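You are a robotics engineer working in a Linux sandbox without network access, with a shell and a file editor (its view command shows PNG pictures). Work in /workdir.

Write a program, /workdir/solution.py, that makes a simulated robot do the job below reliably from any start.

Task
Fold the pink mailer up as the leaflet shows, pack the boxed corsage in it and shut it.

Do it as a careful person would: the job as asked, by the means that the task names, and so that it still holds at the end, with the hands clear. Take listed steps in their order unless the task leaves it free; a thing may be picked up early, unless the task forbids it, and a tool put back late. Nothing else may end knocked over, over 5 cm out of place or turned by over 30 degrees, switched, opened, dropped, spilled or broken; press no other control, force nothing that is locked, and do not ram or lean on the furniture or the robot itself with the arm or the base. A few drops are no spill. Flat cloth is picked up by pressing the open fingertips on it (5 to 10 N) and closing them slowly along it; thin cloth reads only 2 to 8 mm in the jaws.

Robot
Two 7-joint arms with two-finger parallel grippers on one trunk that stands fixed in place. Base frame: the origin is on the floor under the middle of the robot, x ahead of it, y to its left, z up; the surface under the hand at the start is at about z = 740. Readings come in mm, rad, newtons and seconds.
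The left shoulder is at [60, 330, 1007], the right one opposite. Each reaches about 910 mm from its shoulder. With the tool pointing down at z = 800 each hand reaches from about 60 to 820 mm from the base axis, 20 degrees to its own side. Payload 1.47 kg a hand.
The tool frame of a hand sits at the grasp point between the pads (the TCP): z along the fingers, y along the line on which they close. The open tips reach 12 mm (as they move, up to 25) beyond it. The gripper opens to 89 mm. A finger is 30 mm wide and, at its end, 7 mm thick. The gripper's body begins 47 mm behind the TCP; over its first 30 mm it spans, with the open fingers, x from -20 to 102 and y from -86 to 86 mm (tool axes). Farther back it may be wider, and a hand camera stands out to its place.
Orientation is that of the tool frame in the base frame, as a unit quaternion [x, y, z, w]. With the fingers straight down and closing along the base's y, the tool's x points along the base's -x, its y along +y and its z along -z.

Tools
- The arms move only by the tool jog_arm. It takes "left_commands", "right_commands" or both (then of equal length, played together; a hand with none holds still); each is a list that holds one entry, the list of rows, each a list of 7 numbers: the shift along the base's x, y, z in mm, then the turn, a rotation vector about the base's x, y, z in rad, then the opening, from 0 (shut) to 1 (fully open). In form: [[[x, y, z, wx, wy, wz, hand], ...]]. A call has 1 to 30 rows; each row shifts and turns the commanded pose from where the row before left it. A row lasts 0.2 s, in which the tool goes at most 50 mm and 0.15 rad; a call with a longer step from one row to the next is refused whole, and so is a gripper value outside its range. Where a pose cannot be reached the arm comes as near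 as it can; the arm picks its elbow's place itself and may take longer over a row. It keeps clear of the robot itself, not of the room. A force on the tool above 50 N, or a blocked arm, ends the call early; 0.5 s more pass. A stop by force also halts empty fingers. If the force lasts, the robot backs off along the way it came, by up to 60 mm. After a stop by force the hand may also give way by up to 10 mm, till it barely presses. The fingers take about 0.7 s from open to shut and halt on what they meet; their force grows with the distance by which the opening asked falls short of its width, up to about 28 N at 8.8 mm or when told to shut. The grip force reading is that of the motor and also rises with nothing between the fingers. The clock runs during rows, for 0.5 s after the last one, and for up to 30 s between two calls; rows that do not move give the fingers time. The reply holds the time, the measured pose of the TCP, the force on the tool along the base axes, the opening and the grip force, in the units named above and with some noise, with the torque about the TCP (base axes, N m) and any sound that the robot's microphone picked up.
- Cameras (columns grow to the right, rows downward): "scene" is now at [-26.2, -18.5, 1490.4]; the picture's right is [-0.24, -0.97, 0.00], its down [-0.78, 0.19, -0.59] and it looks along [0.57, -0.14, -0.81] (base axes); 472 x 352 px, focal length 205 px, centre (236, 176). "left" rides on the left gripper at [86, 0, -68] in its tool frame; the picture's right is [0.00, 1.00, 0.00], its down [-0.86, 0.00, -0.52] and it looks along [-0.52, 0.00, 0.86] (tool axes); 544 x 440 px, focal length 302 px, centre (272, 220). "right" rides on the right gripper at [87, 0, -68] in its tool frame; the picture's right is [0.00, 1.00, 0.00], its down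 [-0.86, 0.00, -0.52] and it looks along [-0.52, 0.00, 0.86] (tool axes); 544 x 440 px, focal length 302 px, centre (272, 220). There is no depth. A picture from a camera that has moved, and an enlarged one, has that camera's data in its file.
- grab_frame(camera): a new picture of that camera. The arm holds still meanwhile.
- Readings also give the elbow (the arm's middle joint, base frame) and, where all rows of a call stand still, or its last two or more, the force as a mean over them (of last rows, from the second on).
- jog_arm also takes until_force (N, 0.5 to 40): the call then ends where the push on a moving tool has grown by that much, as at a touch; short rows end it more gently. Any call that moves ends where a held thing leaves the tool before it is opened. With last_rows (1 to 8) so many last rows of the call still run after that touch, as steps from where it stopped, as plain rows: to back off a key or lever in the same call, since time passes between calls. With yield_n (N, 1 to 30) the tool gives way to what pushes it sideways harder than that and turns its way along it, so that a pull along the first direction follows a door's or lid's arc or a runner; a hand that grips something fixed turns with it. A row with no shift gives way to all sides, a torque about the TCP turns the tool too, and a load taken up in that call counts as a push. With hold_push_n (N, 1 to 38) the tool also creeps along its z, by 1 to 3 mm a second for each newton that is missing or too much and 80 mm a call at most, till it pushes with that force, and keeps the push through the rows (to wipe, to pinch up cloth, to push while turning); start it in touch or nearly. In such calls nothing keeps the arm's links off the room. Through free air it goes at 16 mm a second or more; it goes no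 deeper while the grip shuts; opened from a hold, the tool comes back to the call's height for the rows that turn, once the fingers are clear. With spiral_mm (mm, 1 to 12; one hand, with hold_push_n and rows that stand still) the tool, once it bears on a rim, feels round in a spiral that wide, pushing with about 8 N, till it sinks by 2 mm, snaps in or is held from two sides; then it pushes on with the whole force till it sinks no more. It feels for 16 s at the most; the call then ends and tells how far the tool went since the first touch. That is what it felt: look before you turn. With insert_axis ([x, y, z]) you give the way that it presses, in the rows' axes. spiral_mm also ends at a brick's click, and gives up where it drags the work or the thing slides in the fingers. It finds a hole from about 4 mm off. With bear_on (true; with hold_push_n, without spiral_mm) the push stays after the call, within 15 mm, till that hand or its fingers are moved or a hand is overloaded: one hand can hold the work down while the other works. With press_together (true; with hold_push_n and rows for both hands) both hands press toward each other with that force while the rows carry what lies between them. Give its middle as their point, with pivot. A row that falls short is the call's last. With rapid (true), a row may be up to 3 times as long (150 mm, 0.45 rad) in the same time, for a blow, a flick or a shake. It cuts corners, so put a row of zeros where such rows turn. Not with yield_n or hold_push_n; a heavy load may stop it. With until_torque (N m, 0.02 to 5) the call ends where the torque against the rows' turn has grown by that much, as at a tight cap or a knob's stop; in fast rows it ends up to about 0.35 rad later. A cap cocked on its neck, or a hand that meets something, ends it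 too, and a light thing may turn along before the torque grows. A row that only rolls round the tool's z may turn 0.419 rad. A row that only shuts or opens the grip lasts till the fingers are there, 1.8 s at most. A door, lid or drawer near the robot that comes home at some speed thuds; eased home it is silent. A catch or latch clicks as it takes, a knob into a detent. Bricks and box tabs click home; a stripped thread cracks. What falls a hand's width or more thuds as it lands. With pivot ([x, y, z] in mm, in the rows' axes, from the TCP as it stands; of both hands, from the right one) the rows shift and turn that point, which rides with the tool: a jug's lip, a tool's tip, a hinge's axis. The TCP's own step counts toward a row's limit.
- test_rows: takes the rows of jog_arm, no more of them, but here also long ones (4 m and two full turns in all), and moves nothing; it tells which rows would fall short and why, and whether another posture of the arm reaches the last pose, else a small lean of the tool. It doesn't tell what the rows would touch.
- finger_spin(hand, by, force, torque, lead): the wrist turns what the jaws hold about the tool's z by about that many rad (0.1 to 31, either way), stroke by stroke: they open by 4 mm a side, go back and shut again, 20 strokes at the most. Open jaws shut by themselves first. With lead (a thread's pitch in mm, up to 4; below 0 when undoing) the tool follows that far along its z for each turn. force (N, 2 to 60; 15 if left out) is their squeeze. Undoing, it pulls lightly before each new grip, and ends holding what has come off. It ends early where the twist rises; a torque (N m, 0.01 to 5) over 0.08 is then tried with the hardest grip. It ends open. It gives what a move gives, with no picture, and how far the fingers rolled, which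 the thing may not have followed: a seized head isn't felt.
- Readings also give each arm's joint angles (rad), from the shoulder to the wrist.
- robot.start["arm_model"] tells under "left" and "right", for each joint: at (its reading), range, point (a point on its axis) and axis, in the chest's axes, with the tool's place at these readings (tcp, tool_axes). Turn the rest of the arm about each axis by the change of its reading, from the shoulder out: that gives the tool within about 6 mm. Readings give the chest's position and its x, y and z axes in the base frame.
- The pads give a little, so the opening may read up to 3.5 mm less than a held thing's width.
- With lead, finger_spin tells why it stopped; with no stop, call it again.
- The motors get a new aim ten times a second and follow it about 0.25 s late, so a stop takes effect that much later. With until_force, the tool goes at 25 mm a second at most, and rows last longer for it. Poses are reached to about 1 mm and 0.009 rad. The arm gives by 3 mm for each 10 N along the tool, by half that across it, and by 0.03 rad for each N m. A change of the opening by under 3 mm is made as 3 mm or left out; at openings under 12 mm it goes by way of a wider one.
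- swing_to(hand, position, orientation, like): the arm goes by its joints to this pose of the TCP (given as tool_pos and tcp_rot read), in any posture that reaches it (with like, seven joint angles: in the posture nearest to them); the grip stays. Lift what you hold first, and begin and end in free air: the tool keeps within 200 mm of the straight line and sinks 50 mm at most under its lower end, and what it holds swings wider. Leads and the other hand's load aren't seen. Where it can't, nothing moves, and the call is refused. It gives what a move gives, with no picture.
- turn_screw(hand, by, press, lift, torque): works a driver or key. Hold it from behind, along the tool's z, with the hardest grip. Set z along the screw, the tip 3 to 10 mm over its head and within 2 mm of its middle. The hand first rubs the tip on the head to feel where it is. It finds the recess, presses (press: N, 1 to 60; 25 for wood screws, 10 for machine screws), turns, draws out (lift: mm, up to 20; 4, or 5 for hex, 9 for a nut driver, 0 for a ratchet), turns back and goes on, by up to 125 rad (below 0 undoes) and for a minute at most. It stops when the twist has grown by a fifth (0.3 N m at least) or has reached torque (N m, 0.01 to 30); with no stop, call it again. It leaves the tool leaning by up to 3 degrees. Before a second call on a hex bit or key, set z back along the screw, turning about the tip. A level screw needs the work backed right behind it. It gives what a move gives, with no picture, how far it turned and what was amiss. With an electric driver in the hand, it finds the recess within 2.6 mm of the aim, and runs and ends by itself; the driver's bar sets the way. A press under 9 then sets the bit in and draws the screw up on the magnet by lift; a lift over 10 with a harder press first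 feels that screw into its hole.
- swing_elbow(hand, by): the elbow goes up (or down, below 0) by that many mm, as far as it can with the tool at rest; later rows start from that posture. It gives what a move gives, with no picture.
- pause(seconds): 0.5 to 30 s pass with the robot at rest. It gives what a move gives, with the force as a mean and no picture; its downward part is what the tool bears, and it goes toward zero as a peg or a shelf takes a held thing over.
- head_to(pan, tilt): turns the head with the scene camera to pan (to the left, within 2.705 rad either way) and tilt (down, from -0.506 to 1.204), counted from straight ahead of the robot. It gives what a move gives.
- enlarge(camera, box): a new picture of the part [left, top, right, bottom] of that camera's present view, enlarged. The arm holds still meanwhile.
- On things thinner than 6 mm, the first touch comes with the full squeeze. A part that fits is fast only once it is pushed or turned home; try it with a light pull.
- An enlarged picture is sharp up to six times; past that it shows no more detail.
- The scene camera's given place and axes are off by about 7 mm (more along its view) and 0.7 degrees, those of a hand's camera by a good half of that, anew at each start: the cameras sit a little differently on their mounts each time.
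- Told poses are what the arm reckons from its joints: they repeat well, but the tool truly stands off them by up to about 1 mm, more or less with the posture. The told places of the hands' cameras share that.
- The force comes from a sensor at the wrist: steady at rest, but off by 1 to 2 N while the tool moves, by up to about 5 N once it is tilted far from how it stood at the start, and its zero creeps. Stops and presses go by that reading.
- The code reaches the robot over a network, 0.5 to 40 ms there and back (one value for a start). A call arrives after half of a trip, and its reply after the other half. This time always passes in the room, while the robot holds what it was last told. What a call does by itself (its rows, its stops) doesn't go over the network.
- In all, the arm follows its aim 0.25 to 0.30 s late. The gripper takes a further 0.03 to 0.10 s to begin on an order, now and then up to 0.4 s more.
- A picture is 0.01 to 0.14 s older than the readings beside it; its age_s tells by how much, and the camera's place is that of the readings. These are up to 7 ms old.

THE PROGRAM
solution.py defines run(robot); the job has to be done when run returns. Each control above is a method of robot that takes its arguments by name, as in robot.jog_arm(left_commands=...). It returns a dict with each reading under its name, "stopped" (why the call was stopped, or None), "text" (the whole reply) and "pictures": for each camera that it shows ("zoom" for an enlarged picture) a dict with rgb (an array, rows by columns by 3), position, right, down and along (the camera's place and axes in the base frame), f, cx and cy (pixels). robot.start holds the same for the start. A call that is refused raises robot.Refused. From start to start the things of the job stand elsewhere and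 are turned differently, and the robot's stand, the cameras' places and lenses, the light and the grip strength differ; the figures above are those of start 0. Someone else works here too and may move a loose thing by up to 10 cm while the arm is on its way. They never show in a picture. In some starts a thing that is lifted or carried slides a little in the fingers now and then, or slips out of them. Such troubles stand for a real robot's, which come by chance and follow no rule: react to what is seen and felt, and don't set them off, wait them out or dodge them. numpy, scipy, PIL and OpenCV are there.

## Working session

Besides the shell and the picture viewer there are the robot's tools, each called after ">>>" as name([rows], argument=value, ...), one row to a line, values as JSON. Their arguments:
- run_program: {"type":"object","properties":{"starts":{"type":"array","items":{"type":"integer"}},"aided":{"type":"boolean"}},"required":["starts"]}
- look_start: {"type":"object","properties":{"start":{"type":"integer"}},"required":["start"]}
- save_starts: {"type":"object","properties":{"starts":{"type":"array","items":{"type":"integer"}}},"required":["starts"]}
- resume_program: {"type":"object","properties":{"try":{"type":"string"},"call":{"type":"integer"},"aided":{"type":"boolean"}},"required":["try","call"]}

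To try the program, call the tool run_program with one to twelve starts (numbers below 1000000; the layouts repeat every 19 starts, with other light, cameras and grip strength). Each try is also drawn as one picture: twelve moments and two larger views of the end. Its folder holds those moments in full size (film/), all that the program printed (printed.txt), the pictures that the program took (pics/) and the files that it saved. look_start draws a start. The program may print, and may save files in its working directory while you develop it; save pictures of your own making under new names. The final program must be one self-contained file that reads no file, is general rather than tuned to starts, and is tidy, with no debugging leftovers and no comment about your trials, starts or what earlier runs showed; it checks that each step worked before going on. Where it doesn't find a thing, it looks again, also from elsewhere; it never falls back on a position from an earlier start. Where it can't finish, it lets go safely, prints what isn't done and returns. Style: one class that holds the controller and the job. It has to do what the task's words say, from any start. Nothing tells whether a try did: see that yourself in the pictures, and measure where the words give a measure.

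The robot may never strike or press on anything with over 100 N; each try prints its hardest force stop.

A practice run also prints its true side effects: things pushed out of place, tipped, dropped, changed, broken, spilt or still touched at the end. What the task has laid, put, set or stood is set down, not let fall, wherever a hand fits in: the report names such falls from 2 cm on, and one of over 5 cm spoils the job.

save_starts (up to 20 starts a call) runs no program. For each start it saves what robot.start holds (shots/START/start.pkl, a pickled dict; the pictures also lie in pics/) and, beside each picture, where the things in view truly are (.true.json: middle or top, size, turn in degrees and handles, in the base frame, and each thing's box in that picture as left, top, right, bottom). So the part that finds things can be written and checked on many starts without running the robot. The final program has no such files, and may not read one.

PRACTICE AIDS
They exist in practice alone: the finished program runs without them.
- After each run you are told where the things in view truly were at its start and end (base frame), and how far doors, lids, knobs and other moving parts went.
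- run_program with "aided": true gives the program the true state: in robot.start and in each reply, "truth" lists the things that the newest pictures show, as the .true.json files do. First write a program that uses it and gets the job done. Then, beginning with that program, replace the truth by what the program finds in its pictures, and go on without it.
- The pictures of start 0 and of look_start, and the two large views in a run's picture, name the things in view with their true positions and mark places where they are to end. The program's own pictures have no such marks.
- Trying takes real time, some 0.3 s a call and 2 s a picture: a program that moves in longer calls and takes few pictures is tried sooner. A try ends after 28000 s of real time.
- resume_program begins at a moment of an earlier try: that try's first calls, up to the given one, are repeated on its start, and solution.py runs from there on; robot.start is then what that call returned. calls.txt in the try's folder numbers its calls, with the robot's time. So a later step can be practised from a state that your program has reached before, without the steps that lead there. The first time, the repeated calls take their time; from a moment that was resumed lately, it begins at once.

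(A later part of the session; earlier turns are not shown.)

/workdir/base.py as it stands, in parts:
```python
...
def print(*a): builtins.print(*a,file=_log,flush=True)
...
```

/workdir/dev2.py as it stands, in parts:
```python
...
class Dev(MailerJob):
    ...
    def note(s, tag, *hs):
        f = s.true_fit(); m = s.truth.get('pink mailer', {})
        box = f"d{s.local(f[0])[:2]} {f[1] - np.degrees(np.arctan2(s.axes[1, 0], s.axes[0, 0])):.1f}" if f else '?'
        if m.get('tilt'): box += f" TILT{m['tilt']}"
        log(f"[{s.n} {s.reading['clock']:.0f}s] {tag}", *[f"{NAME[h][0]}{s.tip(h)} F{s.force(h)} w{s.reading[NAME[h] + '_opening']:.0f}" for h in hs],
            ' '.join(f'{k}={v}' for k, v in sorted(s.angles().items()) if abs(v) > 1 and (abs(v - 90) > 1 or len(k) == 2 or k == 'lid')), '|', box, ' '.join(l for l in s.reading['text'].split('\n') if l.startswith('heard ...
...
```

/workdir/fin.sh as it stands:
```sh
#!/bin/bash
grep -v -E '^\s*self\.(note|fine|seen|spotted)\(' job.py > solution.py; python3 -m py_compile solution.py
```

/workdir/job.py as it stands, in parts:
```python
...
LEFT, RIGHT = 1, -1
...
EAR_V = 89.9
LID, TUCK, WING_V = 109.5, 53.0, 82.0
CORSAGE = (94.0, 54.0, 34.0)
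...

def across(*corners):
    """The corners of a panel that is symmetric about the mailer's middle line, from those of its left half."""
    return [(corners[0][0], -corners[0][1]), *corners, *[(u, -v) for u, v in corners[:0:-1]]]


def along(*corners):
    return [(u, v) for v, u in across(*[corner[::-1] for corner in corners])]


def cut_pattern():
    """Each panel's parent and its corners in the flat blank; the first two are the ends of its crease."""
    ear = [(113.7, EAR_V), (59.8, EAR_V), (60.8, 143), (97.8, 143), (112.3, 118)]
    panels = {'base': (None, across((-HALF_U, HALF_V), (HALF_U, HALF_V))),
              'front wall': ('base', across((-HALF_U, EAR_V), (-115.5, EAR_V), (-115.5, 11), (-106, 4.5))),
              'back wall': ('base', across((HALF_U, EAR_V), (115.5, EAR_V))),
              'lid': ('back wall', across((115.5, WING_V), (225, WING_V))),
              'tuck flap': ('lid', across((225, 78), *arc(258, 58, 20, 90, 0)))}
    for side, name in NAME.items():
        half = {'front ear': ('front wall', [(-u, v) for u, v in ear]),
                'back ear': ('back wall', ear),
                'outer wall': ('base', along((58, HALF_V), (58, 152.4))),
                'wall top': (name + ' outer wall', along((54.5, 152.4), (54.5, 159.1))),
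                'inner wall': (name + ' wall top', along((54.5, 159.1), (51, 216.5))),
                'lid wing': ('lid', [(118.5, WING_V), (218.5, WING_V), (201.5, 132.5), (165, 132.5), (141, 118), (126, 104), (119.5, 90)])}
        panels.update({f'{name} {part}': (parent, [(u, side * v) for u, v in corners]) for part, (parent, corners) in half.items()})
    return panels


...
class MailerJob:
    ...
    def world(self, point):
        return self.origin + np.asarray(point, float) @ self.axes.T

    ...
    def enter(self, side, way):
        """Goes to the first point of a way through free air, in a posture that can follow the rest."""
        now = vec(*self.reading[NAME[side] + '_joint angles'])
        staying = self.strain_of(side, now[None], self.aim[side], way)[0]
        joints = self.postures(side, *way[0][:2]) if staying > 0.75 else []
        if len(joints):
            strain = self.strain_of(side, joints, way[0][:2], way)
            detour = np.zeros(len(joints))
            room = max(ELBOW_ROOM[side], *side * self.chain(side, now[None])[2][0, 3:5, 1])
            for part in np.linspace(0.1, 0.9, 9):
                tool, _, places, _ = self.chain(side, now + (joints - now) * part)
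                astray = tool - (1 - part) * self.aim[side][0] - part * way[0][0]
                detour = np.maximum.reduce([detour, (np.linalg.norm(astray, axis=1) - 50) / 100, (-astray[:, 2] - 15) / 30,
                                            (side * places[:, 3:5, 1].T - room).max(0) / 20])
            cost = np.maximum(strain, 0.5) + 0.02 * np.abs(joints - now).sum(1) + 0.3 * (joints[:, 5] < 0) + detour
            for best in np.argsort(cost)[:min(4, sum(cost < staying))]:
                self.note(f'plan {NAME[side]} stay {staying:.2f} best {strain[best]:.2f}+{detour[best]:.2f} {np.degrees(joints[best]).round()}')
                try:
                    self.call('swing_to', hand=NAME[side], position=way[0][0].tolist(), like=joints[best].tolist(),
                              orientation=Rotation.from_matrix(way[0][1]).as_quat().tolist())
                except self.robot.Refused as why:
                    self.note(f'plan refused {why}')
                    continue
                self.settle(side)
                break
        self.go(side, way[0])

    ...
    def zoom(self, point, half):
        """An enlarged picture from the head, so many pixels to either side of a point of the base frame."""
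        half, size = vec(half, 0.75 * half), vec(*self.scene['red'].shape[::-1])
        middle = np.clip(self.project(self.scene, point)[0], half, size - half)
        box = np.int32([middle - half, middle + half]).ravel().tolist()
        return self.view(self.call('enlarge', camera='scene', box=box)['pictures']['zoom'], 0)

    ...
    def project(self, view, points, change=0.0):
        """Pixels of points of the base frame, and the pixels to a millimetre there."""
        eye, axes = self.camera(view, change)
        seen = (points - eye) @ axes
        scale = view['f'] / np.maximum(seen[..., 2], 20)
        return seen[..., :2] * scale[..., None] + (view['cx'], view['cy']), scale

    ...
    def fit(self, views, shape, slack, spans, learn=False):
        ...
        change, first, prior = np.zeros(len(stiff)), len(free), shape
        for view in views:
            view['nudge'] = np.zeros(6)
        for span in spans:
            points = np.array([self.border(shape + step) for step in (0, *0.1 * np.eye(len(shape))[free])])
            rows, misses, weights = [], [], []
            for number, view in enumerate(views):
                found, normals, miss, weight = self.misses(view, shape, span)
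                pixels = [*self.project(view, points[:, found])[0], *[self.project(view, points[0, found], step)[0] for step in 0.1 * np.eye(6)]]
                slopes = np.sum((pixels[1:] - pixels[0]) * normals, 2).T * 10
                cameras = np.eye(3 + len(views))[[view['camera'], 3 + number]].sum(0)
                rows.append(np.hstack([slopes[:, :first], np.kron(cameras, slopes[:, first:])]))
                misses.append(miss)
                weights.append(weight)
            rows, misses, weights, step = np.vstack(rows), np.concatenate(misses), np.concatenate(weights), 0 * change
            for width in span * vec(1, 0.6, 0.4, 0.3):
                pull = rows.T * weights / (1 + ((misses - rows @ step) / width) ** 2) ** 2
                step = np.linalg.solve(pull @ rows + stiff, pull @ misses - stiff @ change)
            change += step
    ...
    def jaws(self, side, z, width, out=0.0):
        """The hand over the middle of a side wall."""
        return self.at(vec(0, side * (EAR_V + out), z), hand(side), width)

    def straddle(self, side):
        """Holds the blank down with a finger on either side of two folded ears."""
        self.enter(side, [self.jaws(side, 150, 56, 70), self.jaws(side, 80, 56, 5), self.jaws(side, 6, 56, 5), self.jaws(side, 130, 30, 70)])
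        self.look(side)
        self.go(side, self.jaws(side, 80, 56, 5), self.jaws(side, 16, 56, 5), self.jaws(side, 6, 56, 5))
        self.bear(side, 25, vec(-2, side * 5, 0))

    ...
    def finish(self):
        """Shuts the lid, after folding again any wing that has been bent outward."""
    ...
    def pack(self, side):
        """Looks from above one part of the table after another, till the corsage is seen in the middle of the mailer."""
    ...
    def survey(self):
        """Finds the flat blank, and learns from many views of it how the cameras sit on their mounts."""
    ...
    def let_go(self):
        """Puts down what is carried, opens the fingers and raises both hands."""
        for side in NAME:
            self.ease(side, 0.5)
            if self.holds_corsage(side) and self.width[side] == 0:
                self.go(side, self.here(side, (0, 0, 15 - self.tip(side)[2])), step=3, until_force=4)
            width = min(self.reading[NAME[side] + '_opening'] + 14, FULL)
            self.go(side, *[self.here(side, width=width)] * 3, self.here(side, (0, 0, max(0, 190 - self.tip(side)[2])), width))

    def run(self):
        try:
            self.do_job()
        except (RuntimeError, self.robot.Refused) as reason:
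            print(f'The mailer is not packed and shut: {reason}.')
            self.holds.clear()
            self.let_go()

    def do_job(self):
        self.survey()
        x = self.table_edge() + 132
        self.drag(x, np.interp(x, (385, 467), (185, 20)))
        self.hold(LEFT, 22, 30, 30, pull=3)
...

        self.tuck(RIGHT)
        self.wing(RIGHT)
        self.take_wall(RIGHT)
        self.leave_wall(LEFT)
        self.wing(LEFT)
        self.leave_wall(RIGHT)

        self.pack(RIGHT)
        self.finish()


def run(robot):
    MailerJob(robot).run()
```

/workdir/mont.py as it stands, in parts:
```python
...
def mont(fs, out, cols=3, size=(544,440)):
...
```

View /workdir/runs/087_start385/film.png

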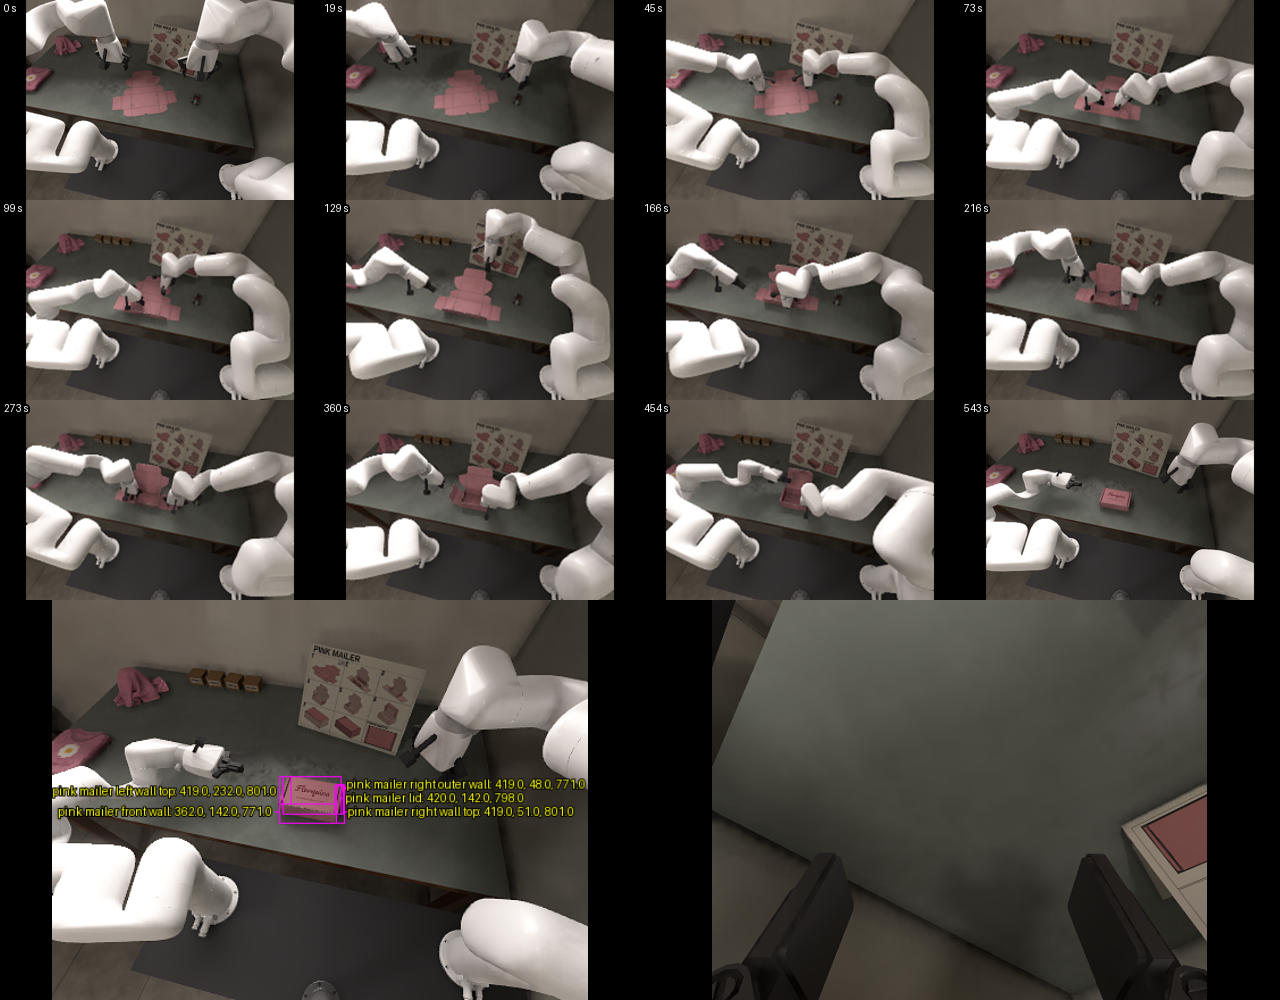

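```bash
cd /workdir && for s in 380 385 387 396; do echo "== $s"; ls runs/087_start$s/pics/*.png | tail -14 | xargs -n1 basename | tr '\n' ' '; echo; grep -n -i -E 'stop|limit' runs/087_start$s/calls.txt | head -20; done; head -5 runs/087_start380/calls.txt; cat mont.py
```

```text
== 380
331_right.png 333_right.png 337_zoom.png 338_right.png 340_right.png 344_right.png 349_zoom.png 350_left.png 352_zoom.png 353_left.png 358_zoom.png 359_right.png 377_zoom.png 378_left.png 
== 385
327_right.png 329_right.png 333_zoom.png 334_right.png 336_right.png 340_right.png 344_zoom.png 345_left.png 348_zoom.png 349_left.png 354_zoom.png 355_right.png 373_zoom.png 374_left.png 
== 387
332_right.png 334_right.png 338_zoom.png 339_right.png 341_right.png 345_right.png 350_zoom.png 351_left.png 353_zoom.png 354_left.png 360_zoom.png 361_right.png 379_zoom.png 380_left.png 
== 396
314_right.png 316_right.png 320_zoom.png 321_right.png 323_right.png 328_right.png 332_zoom.png 333_left.png 335_zoom.png 336_left.png 342_zoom.png 343_right.png 361_zoom.png 362_left.png 
1 1.2 s head_to
2 1.3 s grab_frame
3 3.9 s jog_arm
4 10.4 s swing_to
5 11.1 s jog_arm
import cv2, glob, sys, numpy as np, os
def mont(fs, out, cols=3, size=(544,440)):
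    ims=[]
    for f in fs:
        im=cv2.imread(f)
        h,w=im.shape[:2]; s=min(size[0]/w,size[1]/h)
        im=cv2.resize(im,(int(w*s),int(h*s)),interpolation=cv2.INTER_AREA if s<1 else cv2.INTER_CUBIC)
        c=np.zeros((size[1],size[0],3),np.uint8); c[:im.shape[0],:im.shape[1]]=im
        cv2.putText(c,os.path.basename(f)[:-4],(3,14),0,0.5,(0,255,255),1)
        ims.append(c)
    while len(ims)%cols: ims.append(np.zeros_like(ims[0]))
    cv2.imwrite(out, np.vstack([np.hstack(ims[i:i+cols]) for i in range(0,len(ims),cols)]))
if __name__=='__main__':
    import argparse
    p=argparse.ArgumentParser(); p.add_argument('files',nargs='+'); p.add_argument('-c',type=int,default=3); p.add_argument('-w',type=int,default=472); p.add_argument('-r',type=float,default=0.75); p.add_argument('-o',default='pics/z.png')
    a=p.parse_args(); mont(a.files,a.o,a.c,(a.w,int(a.w*a.r)))
```

```bash
cd /workdir && cat > ver.sh <<'EOF'
#!/bin/bash
# montage: corsage-in-mailer picture, zoom before closing, last zoom, last side view for each try of a run
fs=""
for d in runs/$1_start*; do
  r=$(ls $d/pics/*_right.png | sort -V | tail -2 | head -1)
  z=$(ls $d/pics/*_zoom.png | sort -V | tail -2 | head -1)
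  y=$(ls $d/pics/*_zoom.png | sort -V | tail -1)
  l=$(ls $d/pics/*_left.png | sort -V | tail -1)
  fs="$fs $r $z $y $l"; echo $d $(wc -l < $d/calls.txt) calls, $(tail -1 $d/calls.txt), printed: $(cat $d/printed.txt)
done
python3 mont.py $fs -c 4 -w 380
EOF
chmod +x ver.sh && ./ver.sh 087
```

```text
runs/087_start380 335 calls, 335 535.3 s grab_frame, printed:
runs/087_start385 330 calls, 330 542.7 s grab_frame, printed:
runs/087_start387 336 calls, 336 539.0 s grab_frame, printed:
runs/087_start396 321 calls, 321 523.5 s grab_frame, printed:
```

View /workdir/pics/z.png

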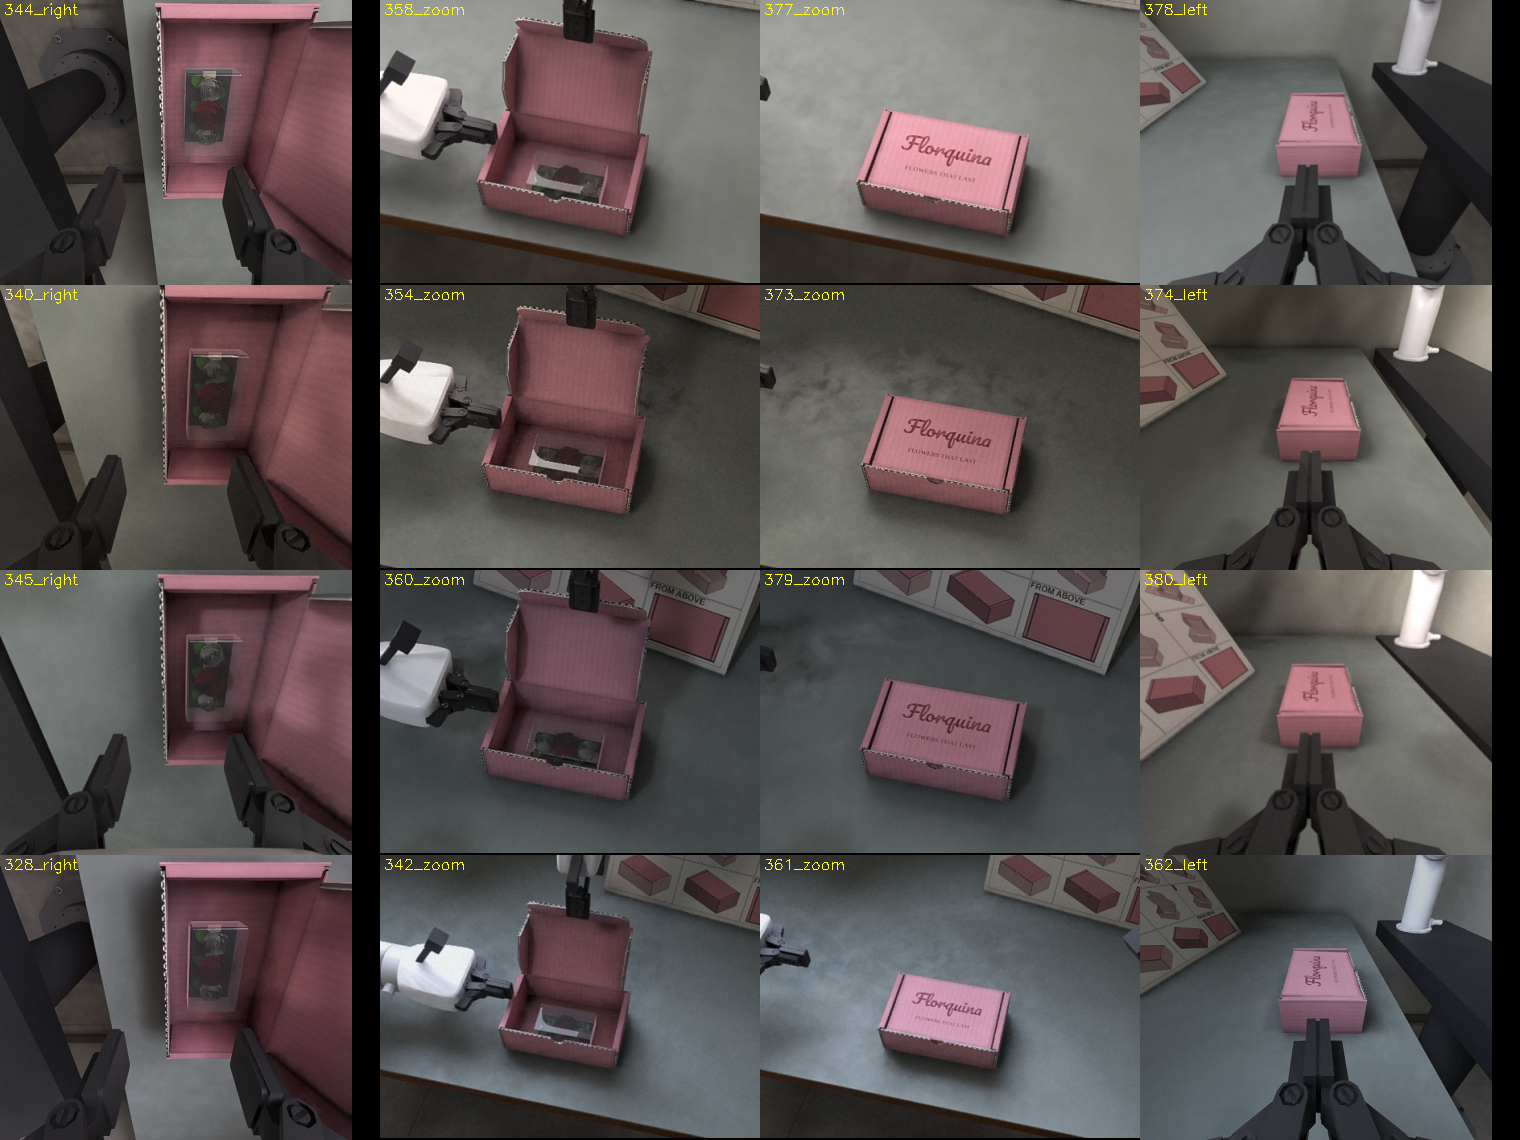

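```bash
cd /workdir && cp job.py job_v6b.py && grep -n -E '^\s*self\.(note|fine|seen|spotted)\(' job.py; awk 'length>130 {print FILENAME": "FNR": "length}' job.py; cat mk3.sh t6.py dev2.py | head -150; python3 -m pyflakes solution.py 2>&1 | head
```

```text
331:                self.note(f'plan {NAME[side]} stay {staying:.2f} best {strain[best]:.2f}+{detour[best]:.2f} {np.degrees(joints[best]).round()}')
336:                    self.note(f'plan refused {why}')
544:                self.note(f'searched {found[:3] - self.shape[:3]}')
545:            self.seen(views, shape, hinges)
557:        self.note(f'edge {x[0, rise.argmax() + 3]} {rise.max():.2f}')
592:        self.spotted(place, angle, fits.max())
614:        self.note('hold', side)
638:        self.note('hold renewed', side)
691:                self.note(f'squeeze {gap} floor {floor[LEFT]:.1f} {floor[RIGHT]:.1f}', LEFT, RIGHT)
695:            self.note('dragged', LEFT, RIGHT)
699:            self.note(f'drag miss {self.origin - goal} {self.heading:.1f}')
731:            self.note(f'flicked {floor[2]:.1f}', side)
740:            self.note(hinge + ' over', side, -side)
744:            self.note(hinge + ' done')
825:            self.note('towed', side)
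865:        self.note('gripped', side)
914:        self.note('rolled', side)
919:        self.note('pinched', side, -side)
942:        self.fine('palm', side)
946:            self.fine(f'push {push}', side)
951:            self.fine('home', side)
955:        self.note(f'latched {self.clicks - heard}', side, -side)
1022:            self.note('lid back', side)
1071:        self.note('side look')
1079:        self.note('steady', side)
1115:                self.note('left off', side, -side)
1118:            self.note('closing', side, -side)
1121:            self.note('home', side, -side)
1187:            self.note('corsage held', side)
1220:        self.note(f'corsage down {v:.1f}', side)
1231:                self.note(f'corsage at {found and self.local(found[0])}')
1276:                self.seen(views, shape, ())
job.py: 112: 139
job.py: 113: 132
job.py: 119: 132
job.py: 229: 139
job.py: 292: 136
job.py: 306: 134
job.py: 331: 144
job.py: 365: 132
job.py: 404: 133
job.py: 456: 131
job.py: 470: 138
job.py: 479: 145
job.py: 490: 131
job.py: 574: 133
job.py: 764: 134
job.py: 816: 137
job.py: 838: 134
job.py: 857: 141
job.py: 881: 134
job.py: 954: 132
job.py: 965: 134
job.py: 967: 139
job.py: 991: 131
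job.py: 1008: 134
job.py: 1181: 133
job.py: 1253: 135
#!/bin/bash
cat job.py dev2.py "$@" > solution.py; python3 -m py_compile solution.py
START=0
def main(j):
    j.do_job(); j.wait(10); j.look(RIGHT); j.note('10s')

import builtins, json, time, traceback
np.set_printoptions(precision=1, suppress=True, linewidth=200)
_log = open('log.txt', 'w')
def log(*a): builtins.print(*a, file=_log, flush=True)

MODEL = {'left': {'at': [0.60214, -0.52936, -0.29199, 2.2403, -0.14818, 1.41249, -2.77246], 'range': [[-3.05433, 3.05433], [-2.02458, 2.05949], [-3.05433, 3.05433], [-0.05236, 3.15905], [-3.05433, 3.05433], [-1.65806, 3.10669], [-3.05433, 3.05433]], 'point': [[60.0, 330.0, 0.0], [60.0, 330.0, 0.0], [-61.9, 413.8, 252.9], [-17.6, 401.7, 278.3], [312.9, 285.1, 300.4], [312.9, 285.1, 300.4], [383.9, 257.5, 203.5]], 'axis': [[0.0, 0.0, -1.0], [0.5665, 0.8241, 0.0], [0.4161, -0.286, -0.8632], [0.3377, 0.93, -0.1454], [-0.9203, 0.3586, 0.1565], [0.3632, 0.9317, 0.0005], [-0.0013, 0.0, 1.0]], 'slides': [False, False, False, False, False, False, False], 'tcp': [384.1, 257.5, 53.7], 'tool_axes': [[-1.0, 0.0025, -0.0013], [0.0025, 1.0, 0.0], [0.0013, 0.0, -1.0]]}, 'right': {'at': [0.74037, -0.13317, -0.23021, 2.01568, -0.03229, 1.25507, -2.61887], 'range': [[-3.05433, 3.05433], [-2.02458, 2.05949], [-3.05433, 3.05433], [-0.05236, 3.15905], [-3.05433, 3.05433], [-1.65806, 3.10669], [-3.05433, 3.05433]], 'point': [[60.0, -330.0, 0.0], [60.0, -330.0, 0.0], [31.3, -356.3, 290.4], [76.7, -330.9, 297.2], [381.0, -158.7, 264.7], [381.0, -158.7, 264.7], [447.0, -120.8, 167.8]], 'axis': [[0.0, 0.0, 1.0], [-0.6746, 0.7382, 0.0], [-0.0981, -0.0896, 0.9911], [-0.4899, 0.8713, 0.0303], [0.8241, 0.4741, -0.3098], [-0.4988, 0.8667, -0.0003], [0.0008, 0.0001, -1.0]], 'slides': [False, False, False, False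, False, False, False], 'tcp': [447.1, -120.8, 18.0], 'tool_axes': [[-1.0, 0.0006, -0.0008], [0.0006, 1.0, 0.0001], [0.0008, 0.0001, -1.0]]}}
class Dev(MailerJob):
    def __init__(s, robot, n=0):
        s.n = n; s.truth = {}; s.fresh = set(); s.t0 = time.time()
        s.take(robot.start)
        robot.start.setdefault('arm_model', MODEL); robot.start.setdefault('chest position', [0, 0, 1007])
        MailerJob.__init__(s, robot)
        s.errs = []
    def take(s, r):
        if r.get('truth'): s.fresh = set()
        for t in r.get('truth') or []: s.truth[t['name']] = t; s.fresh.add(t['name'])
    def call(s, tool, **kw):
        s.n += 1
        r = MailerJob.call(s, tool, **kw); s.take(r)
        if 'left_tool_pos' in r:
            with open('q.jsonl', 'a') as o: o.write(json.dumps({'n': s.n, 'tool': tool, 'kw': kw, **{k: r[k] for k in r if k.split('_')[0] in ('left', 'right', 'clock') and ' allow' not in k}}, default=lambda a: np.asarray(a).tolist()) + '\n')
        if r.get('stopped') and 'as much as was asked' not in r['stopped']:
            log('STOP', s.n, r['stopped'][:120])
        return r
    def move(s, ways, **kw):
        st = MailerJob.move(s, ways, **kw)
        for h in ways:
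            p, R = s.measured(h); e = p - ways[h][-1][0]; er = Rotation.from_matrix(R @ ways[h][-1][1].T).magnitude()
            if (np.linalg.norm(e) > 5 or er > 0.05) and not kw and not st:
                log('OFF', s.n, NAME[h], s.axes.T @ e, round(er, 3), s.force(h), s.reading['text'][:150] if np.linalg.norm(e) > 25 else '')
                if np.linalg.norm(e) > 25: s.arms(); raise RuntimeError('short')
            if h == RIGHT and s.reading['right_elbow'][1] < -335: log('ELBOW', s.n, s.reading['right_elbow'])
        return st
    def true_fit(s):
        M = {'pink mailer': ('centre', (0, 0)), 'pink mailer front wall': ('pivot', (-56.5, 0)), 'pink mailer back wall': ('pivot', (56.5, 0)),
             'pink mailer left outer wall': ('pivot', (0, 93.2)), 'pink mailer right outer wall': ('pivot', (0, -93.2))}
        P = [(q, s.truth[n][k][:2]) for n, (k, q) in M.items() if n in s.fresh]
        if len(P) < 3: return None
        a, b = np.array([p[0] for p in P], float), np.array([p[1] for p in P], float)
        H = (a - a.mean(0)).T @ (b - b.mean(0)); ang = np.degrees(np.arctan2(H[0, 1] - H[1, 0], H[0, 0] + H[1, 1]))
        R = rot('z', ang); return vec(*(b.mean(0) - R[:2, :2] @ a.mean(0)), 740), ang
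    def true_pose(s):
        f = s.true_fit()
        if f: s.origin, s.axes = f[0], rot('z', f[1])
        s.fold.update({n[12:]: t['now'] for n, t in s.truth.items() if 'now' in t})
    def angles(s):
        return {(''.join(w[0] for w in n.split()[2:]) if n != 'pink mailer lid' else 'lid'): round(t['now']) for n, t in s.truth.items() if 'now' in t and n in s.fresh}
    def note(s, tag, *hs):
        f = s.true_fit(); m = s.truth.get('pink mailer', {})
        box = f"d{s.local(f[0])[:2]} {f[1] - np.degrees(np.arctan2(s.axes[1, 0], s.axes[0, 0])):.1f}" if f else '?'
        if m.get('tilt'): box += f" TILT{m['tilt']}"
        log(f"[{s.n} {s.reading['clock']:.0f}s] {tag}", *[f"{NAME[h][0]}{s.tip(h)} F{s.force(h)} w{s.reading[NAME[h] + '_opening']:.0f}" for h in hs],
            ' '.join(f'{k}={v}' for k, v in sorted(s.angles().items()) if abs(v) > 1 and (abs(v - 90) > 1 or len(k) == 2 or k == 'lid')), '|', box, ' '.join(l for l in s.reading['text'].split('\n') if l.startswith('heard')))
    def picture(s, cam):
        p = MailerJob.picture(s, cam); s.record(cam); return p
    def zoom(s, *a):
        p = MailerJob.zoom(s, *a); s.record('zoom'); return p
    def seen(s, views, shape, hinges):
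        f = s.true_fit(); A = {n[12:]: t['now'] for n, t in s.truth.items() if 'now' in t and n in s.fresh}; F = dict(zip(HINGES, shape[6:]))
        e = shape[:3] - (*f[0][:2], f[1]) if f else vec(0, 0, 0); ag = s.agreement(views, shape)
        bad = ' '.join(f'{k}={F[k]:.0f}({a:.0f})' for k, a in A.items() if abs(F[k] - a) > (6 if k in hinges else 12))
        s.errs.append(e)
        if bad or np.abs(e[:2]).max() > 2.5 or abs(e[2]) > 1 or ag < 0.5: log(f'  SEE {s.n}', hinges, e, f'ag {ag:.2f}', bad)
        with open('shapes.jsonl', 'a') as o: o.write(json.dumps({'n': s.n, 'shape': shape.tolist(), 'mounts': s.mounts.tolist(), 'hinges': hinges, 'ag': ag, 'knowledge': s.knowledge.tolist(), 'scene': {k: np.asarray(v).tolist() for k, v in s.scene.items() if k in ('position', 'axes', 'f', 'cx', 'cy')}}) + '\n')
    def spotted(s, place, angle, fit):
        c = s.truth.get('boxed corsage')
        log(f'  SPOT {s.n}', place, angle, np.round(fit, 2).tolist(), c and (place - c['centre'] + (0, 0, 17), (angle - c['yaw'] + 90) % 180 - 90))
    def record(s, cam):
        f = s.true_fit()
        with open('looks.jsonl', 'a') as o:
            o.write(json.dumps({'n': s.n, 'cam': cam, 'hs': getattr(s, 'hs', None), 'step': [f.name for f in traceback.extract_stack() if f.filename.endswith('solution.py')][3:-1], 'q': {NAME[h]: s.reading[NAME[h] + '_joint angles'] for h in NAME}, 'pose': f and [*f[0][:2], f[1]], 'angles': {n[12:]: t['now'] for n, t in s.truth.items() if 'now' in t and n in s.fresh},
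                                'corsage': s.truth.get('boxed corsage') if 'boxed corsage' in s.fresh else None,
                                'hands': {NAME[h]: [s.reading[NAME[h] + k] for k in ('_tool_pos', '_tcp_rot', '_opening')] for h in NAME}}) + '\n')
    def arms(s):
        for h in NAME: log('   ', NAME[h], 'elbow', vec(*s.reading[NAME[h] + '_elbow']), 'q', np.degrees(s.reading[NAME[h] + '_joint angles']).round())

def run(robot):
    j = Dev(robot, START)
    try: main(j)
    except Exception as e:
        log('TROUBLE', repr(e), traceback.format_exc()[-600:]); j.note('end', LEFT, RIGHT); j.zoom(j.world((0, 0, 50)), 45); j.picture('left'); j.picture('right')
    if j.errs: log('errs', np.mean(j.errs, 0), np.std(j.errs, 0))
    log('real', round(time.time() - j.t0))
def fine(j,tag,s=LEFT):
    n='pink mailer '+NAME[s]
    a={k[len(n):]:round(t['now'],1) for k,t in j.truth.items() if k.startswith(n) and 'now' in t and 'wall' in k}
    o,t,i=[a.get(k,0) for k in (' outer wall',' wall top',' inner wall')]
    log(f"[{j.n} {j.reading['clock']:.0f}] {tag}", j.tip(s), 'F',j.force(s),'T',np.round(j.reading[NAME[s]+'_wrist_torque'],2).tolist(),'w',j.reading[NAME[s]+'_opening'],'g',j.reading[NAME[s]+'_grip_force'],o,t,round(t+i,1),'other',j.force(-s), ' '.join(l for l in j.reading['text'].split('\n') if l.startswith('heard')))
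Dev.fine = fine
python3.13: No module named pyflakes
```

```bash
cd /workdir && python3 - <<'EOF'
s = open('job.py').read()
def rep(a, b, n=1):
    global s
    assert s.count(a) >= 1, a
    if n == 1: assert s.count(a) == 1, (a, s.count(a))
    s = s.replace(a, b)
rep("LID, TUCK, WING_V = 109.5, 53.0, 82.0", "LID, WING_V = 109.5, 82.0")
rep("""                except self.robot.Refused as why:
                    self.note(f'plan refused {why}')
""", """                except self.robot.Refused:
                    self.note('plan refused')
""")
rep("def across(*corners):", "def mirrored(*corners):")
rep("""def along(*corners):
    return [(u, v) for v, u in across(*[corner[::-1] for corner in corners])]""",
    '''def mirrored_in_u(*corners):
    """The same for a side panel, from the corners of its back half."""
    return [(u, v) for v, u in mirrored(*[corner[::-1] for corner in corners])]''')
for k in ("None", "'base'", "'back wall'", "'lid'"):
    rep(f"({k}, across(", f"({k}, mirrored(", 0)
rep(", along((", ", mirrored_in_u((", 0)
rep("""    panels = {'base': (None,""", """    wing = [(118.5, WING_V), (218.5, WING_V), (201.5, 132.5), (165, 132.5), (141, 118), (126, 104), (119.5, 90)]
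    panels = {'base': (None,""")
rep("""('lid', [(118.5, WING_V), (218.5, WING_V), (201.5, 132.5), (165, 132.5), (141, 118), (126, 104), (119.5, 90)])}""", "('lid', wing)}")
rep("""                pixels = [*self.project(view, points[:, found])[0], *[self.project(view, points[0, found], step)[0] for step in 0.1 * np.eye(6)]]
""", """                pixels = [*self.project(view, points[:, found])[0],
                          *[self.project(view, points[0, found], step)[0] for step in 0.1 * np.eye(6)]]
""")
rep("""        self.enter(side, [self.jaws(side, 150, 56, 70), self.jaws(side, 80, 56, 5), self.jaws(side, 6, 56, 5), self.jaws(side, 130, 30, 70)])
""", """        self.enter(side, [self.jaws(side, 150, 56, 70), self.jaws(side, 80, 56, 5),
                          self.jaws(side, 6, 56, 5), self.jaws(side, 130, 30, 70)])
""")
rep('''        """Puts down what is carried, opens the fingers and raises both hands."""
''', '''        """Puts down what is carried, opens the fingers and raises both hands."""
        self.holds, self.overloads = {}, 0
''')
rep("""    def run(self):
        try:
            self.do_job()
        except (RuntimeError, self.robot.Refused) as reason:
            print(f'The mailer is not packed and shut: {reason}.')
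            self.holds.clear()
            self.let_go()

    def do_job(self):
        self.survey()
""", '''    def fold_up(self):
        """Follows the leaflet: front and back wall, ears, side walls, then the lid's tuck and wings."""
        self.survey()
''')
rep("""        self.pack(RIGHT)
        self.finish()
""", """    def run(self):
        steps = {'folding the mailer': self.fold_up,
                 'packing the corsage': lambda: self.pack(RIGHT),
                 'shutting the mailer': self.finish}
        for number, step in enumerate(steps.values()):
            try:
                step()
            except (RuntimeError, ValueError, self.robot.Refused) as reason:
                print(f'Not done: {", ".join(list(steps)[number:])} ({reason}).')
                self.let_go()
                return
""")
open('job.py', 'w').write(s)
d = open('dev2.py').read()
d += "\nDev.do_job = lambda j: (j.fold_up(), j.pack(RIGHT), j.finish())\n"
open('dev2.py', 'w').write(d)
EOF
./fin.sh && tail -75 solution.py && python3 - <<'EOF'
import importlib.util, numpy as np, pickle, glob
def load(p):
    sp = importlib.util.spec_from_file_location('m', p); m = importlib.util.module_from_spec(sp); sp.loader.exec_module(m); return m
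a, b = load('/workdir/solution.py'), load('/workdir/runs/087_start380/solution.py')
print(a.PANELS == b.PANELS, np.array_equal(a.BORDER, b.BORDER))
for f in sorted(glob.glob('/workdir/shots/1*/start.pkl'))[:20]:
    st = pickle.load(open(f, 'rb')); print(f.split('/')[-2], st['left_tool_pos'], end='; ')
EOF
```

```text
            self.call('head_to', pan=pan, tilt=1.0)
            self.scene = self.picture('scene')
            self.adopt(self.search(self.scene, self.shape * (slack == 0) + np.pad((420, 80), (0, len(slack) - 2)), 330, 75, 15))
            self.park(LEFT)
            self.park(RIGHT)
            view = self.zoom(self.world((70, 0, 0)), 85)
            self.adopt(self.fit([view], self.shape, slack, (15, 10, 6, 3)))
            if self.agreement([view], self.shape) > 0.35:
                views = [*self.views(LEFT), *self.views(RIGHT), self.zoom(self.world((70, 0, 0)), 85)]
                shape = self.fit(views, self.shape, slack, (25, 18, 12, 8, 5, 3, 2))
                if self.agreement(views, shape) > 0.6:
                    return self.adopt(self.fit(views, shape, slack, (8, 5, 3, 2, 2), learn=True))
        raise RuntimeError('the flat blank is not to be seen')

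    def let_go(self):
        """Puts down what is carried, opens the fingers and raises both hands."""
        self.holds, self.overloads = {}, 0
        for side in NAME:
            self.ease(side, 0.5)
            if self.holds_corsage(side) and self.width[side] == 0:
                self.go(side, self.here(side, (0, 0, 15 - self.tip(side)[2])), step=3, until_force=4)
            width = min(self.reading[NAME[side] + '_opening'] + 14, FULL)
            self.go(side, *[self.here(side, width=width)] * 3, self.here(side, (0, 0, max(0, 190 - self.tip(side)[2])), width))

    def fold_up(self):
        """Follows the leaflet: front and back wall, ears, side walls, then the lid's tuck and wings."""
        self.survey()
        x = self.table_edge() + 132
        self.drag(x, np.interp(x, (385, 467), (185, 20)))
        self.hold(LEFT, 22, 30, 30, pull=3)
        self.front_wall(RIGHT)
        self.back_wall(RIGHT)
        self.let_up(LEFT)
        self.hold(LEFT, 0, 135, 20, 40)
        self.back_over(RIGHT)
        self.let_up(LEFT)

        self.tow(RIGHT, 430, 210)
        self.hold(RIGHT, -14, 142, 20, 0, 85)
        self.ears(LEFT)
        self.straddle(LEFT)
        self.let_up(RIGHT)
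        self.ears(RIGHT)

        self.side_wall(RIGHT, first=True)
        self.free_ears(LEFT)
        self.carry(RIGHT, 415, 138)
        self.keep(RIGHT)
        self.lid_back(LEFT)
        self.side_wall(LEFT, first=False)
        self.keep(LEFT)
        self.leave_wall(RIGHT)

        self.tuck(RIGHT)
        self.wing(RIGHT)
        self.take_wall(RIGHT)
        self.leave_wall(LEFT)
        self.wing(LEFT)
        self.leave_wall(RIGHT)

    def run(self):
        steps = {'folding the mailer': self.fold_up,
                 'packing the corsage': lambda: self.pack(RIGHT),
                 'shutting the mailer': self.finish}
        for number, step in enumerate(steps.values()):
            try:
                step()
            except (RuntimeError, ValueError, self.robot.Refused) as reason:
                print(f'Not done: {", ".join(list(steps)[number:])} ({reason}).')
                self.let_go()
                return


def run(robot):
    MailerJob(robot).run()
True True
1 [433.4, 164.3, 1026.3]; 10 [371.7, 123.3, 1070.8]; 100 [417.7, 343.8, 1050.5]; 101 [450.9, 105.4, 1019.8]; 102 [382.0, 260.8, 1078.5]; 103 [385.2, 255.9, 1065.4]; 104 [435.4, 155.9, 1047.0]; 105 [445.0, 127.1, 1000.5]; 106 [426.3, 318.9, 1023.5]; 107 [437.6, 151.1, 1057.8]; 108 [440.6, 141.6, 1062.0]; 109 [449.0, 111.6, 1036.7]; 11 [385.6, 256.4, 1082.8]; 110 [441.6, 299.8, 1025.7]; 111 [428.6, 173.6, 1020.1]; 112 [367.0, 281.8, 1080.3]; 113 [447.8, 296.4, 1016.1]; 114 [452.3, 97.6, 1044.5]; 115 [427.6, 177.1, 1040.3]; 116 [452.4, 97.2, 1038.6]; 
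```

```bash
cd /workdir && cat > t7.py <<'EOF'
START=0
def main(j):
    x = round(j.robot.start['left_tool_pos'][0])
    name = {451: 'back_wall', 435: 'latch', 426: 'set_down', 442: 'shut'}[x]
    def fail(*a, **k):
        j.note('INJECT ' + name, LEFT, RIGHT); raise RuntimeError('test of giving up')
    setattr(j, name, fail)
    j.run(); j.note('after', LEFT, RIGHT); j.zoom(j.world((0, 0, 50)), 70); j.note('after', LEFT, RIGHT)
EOF
./mk3.sh t7.py
```

```text
(no output)
```

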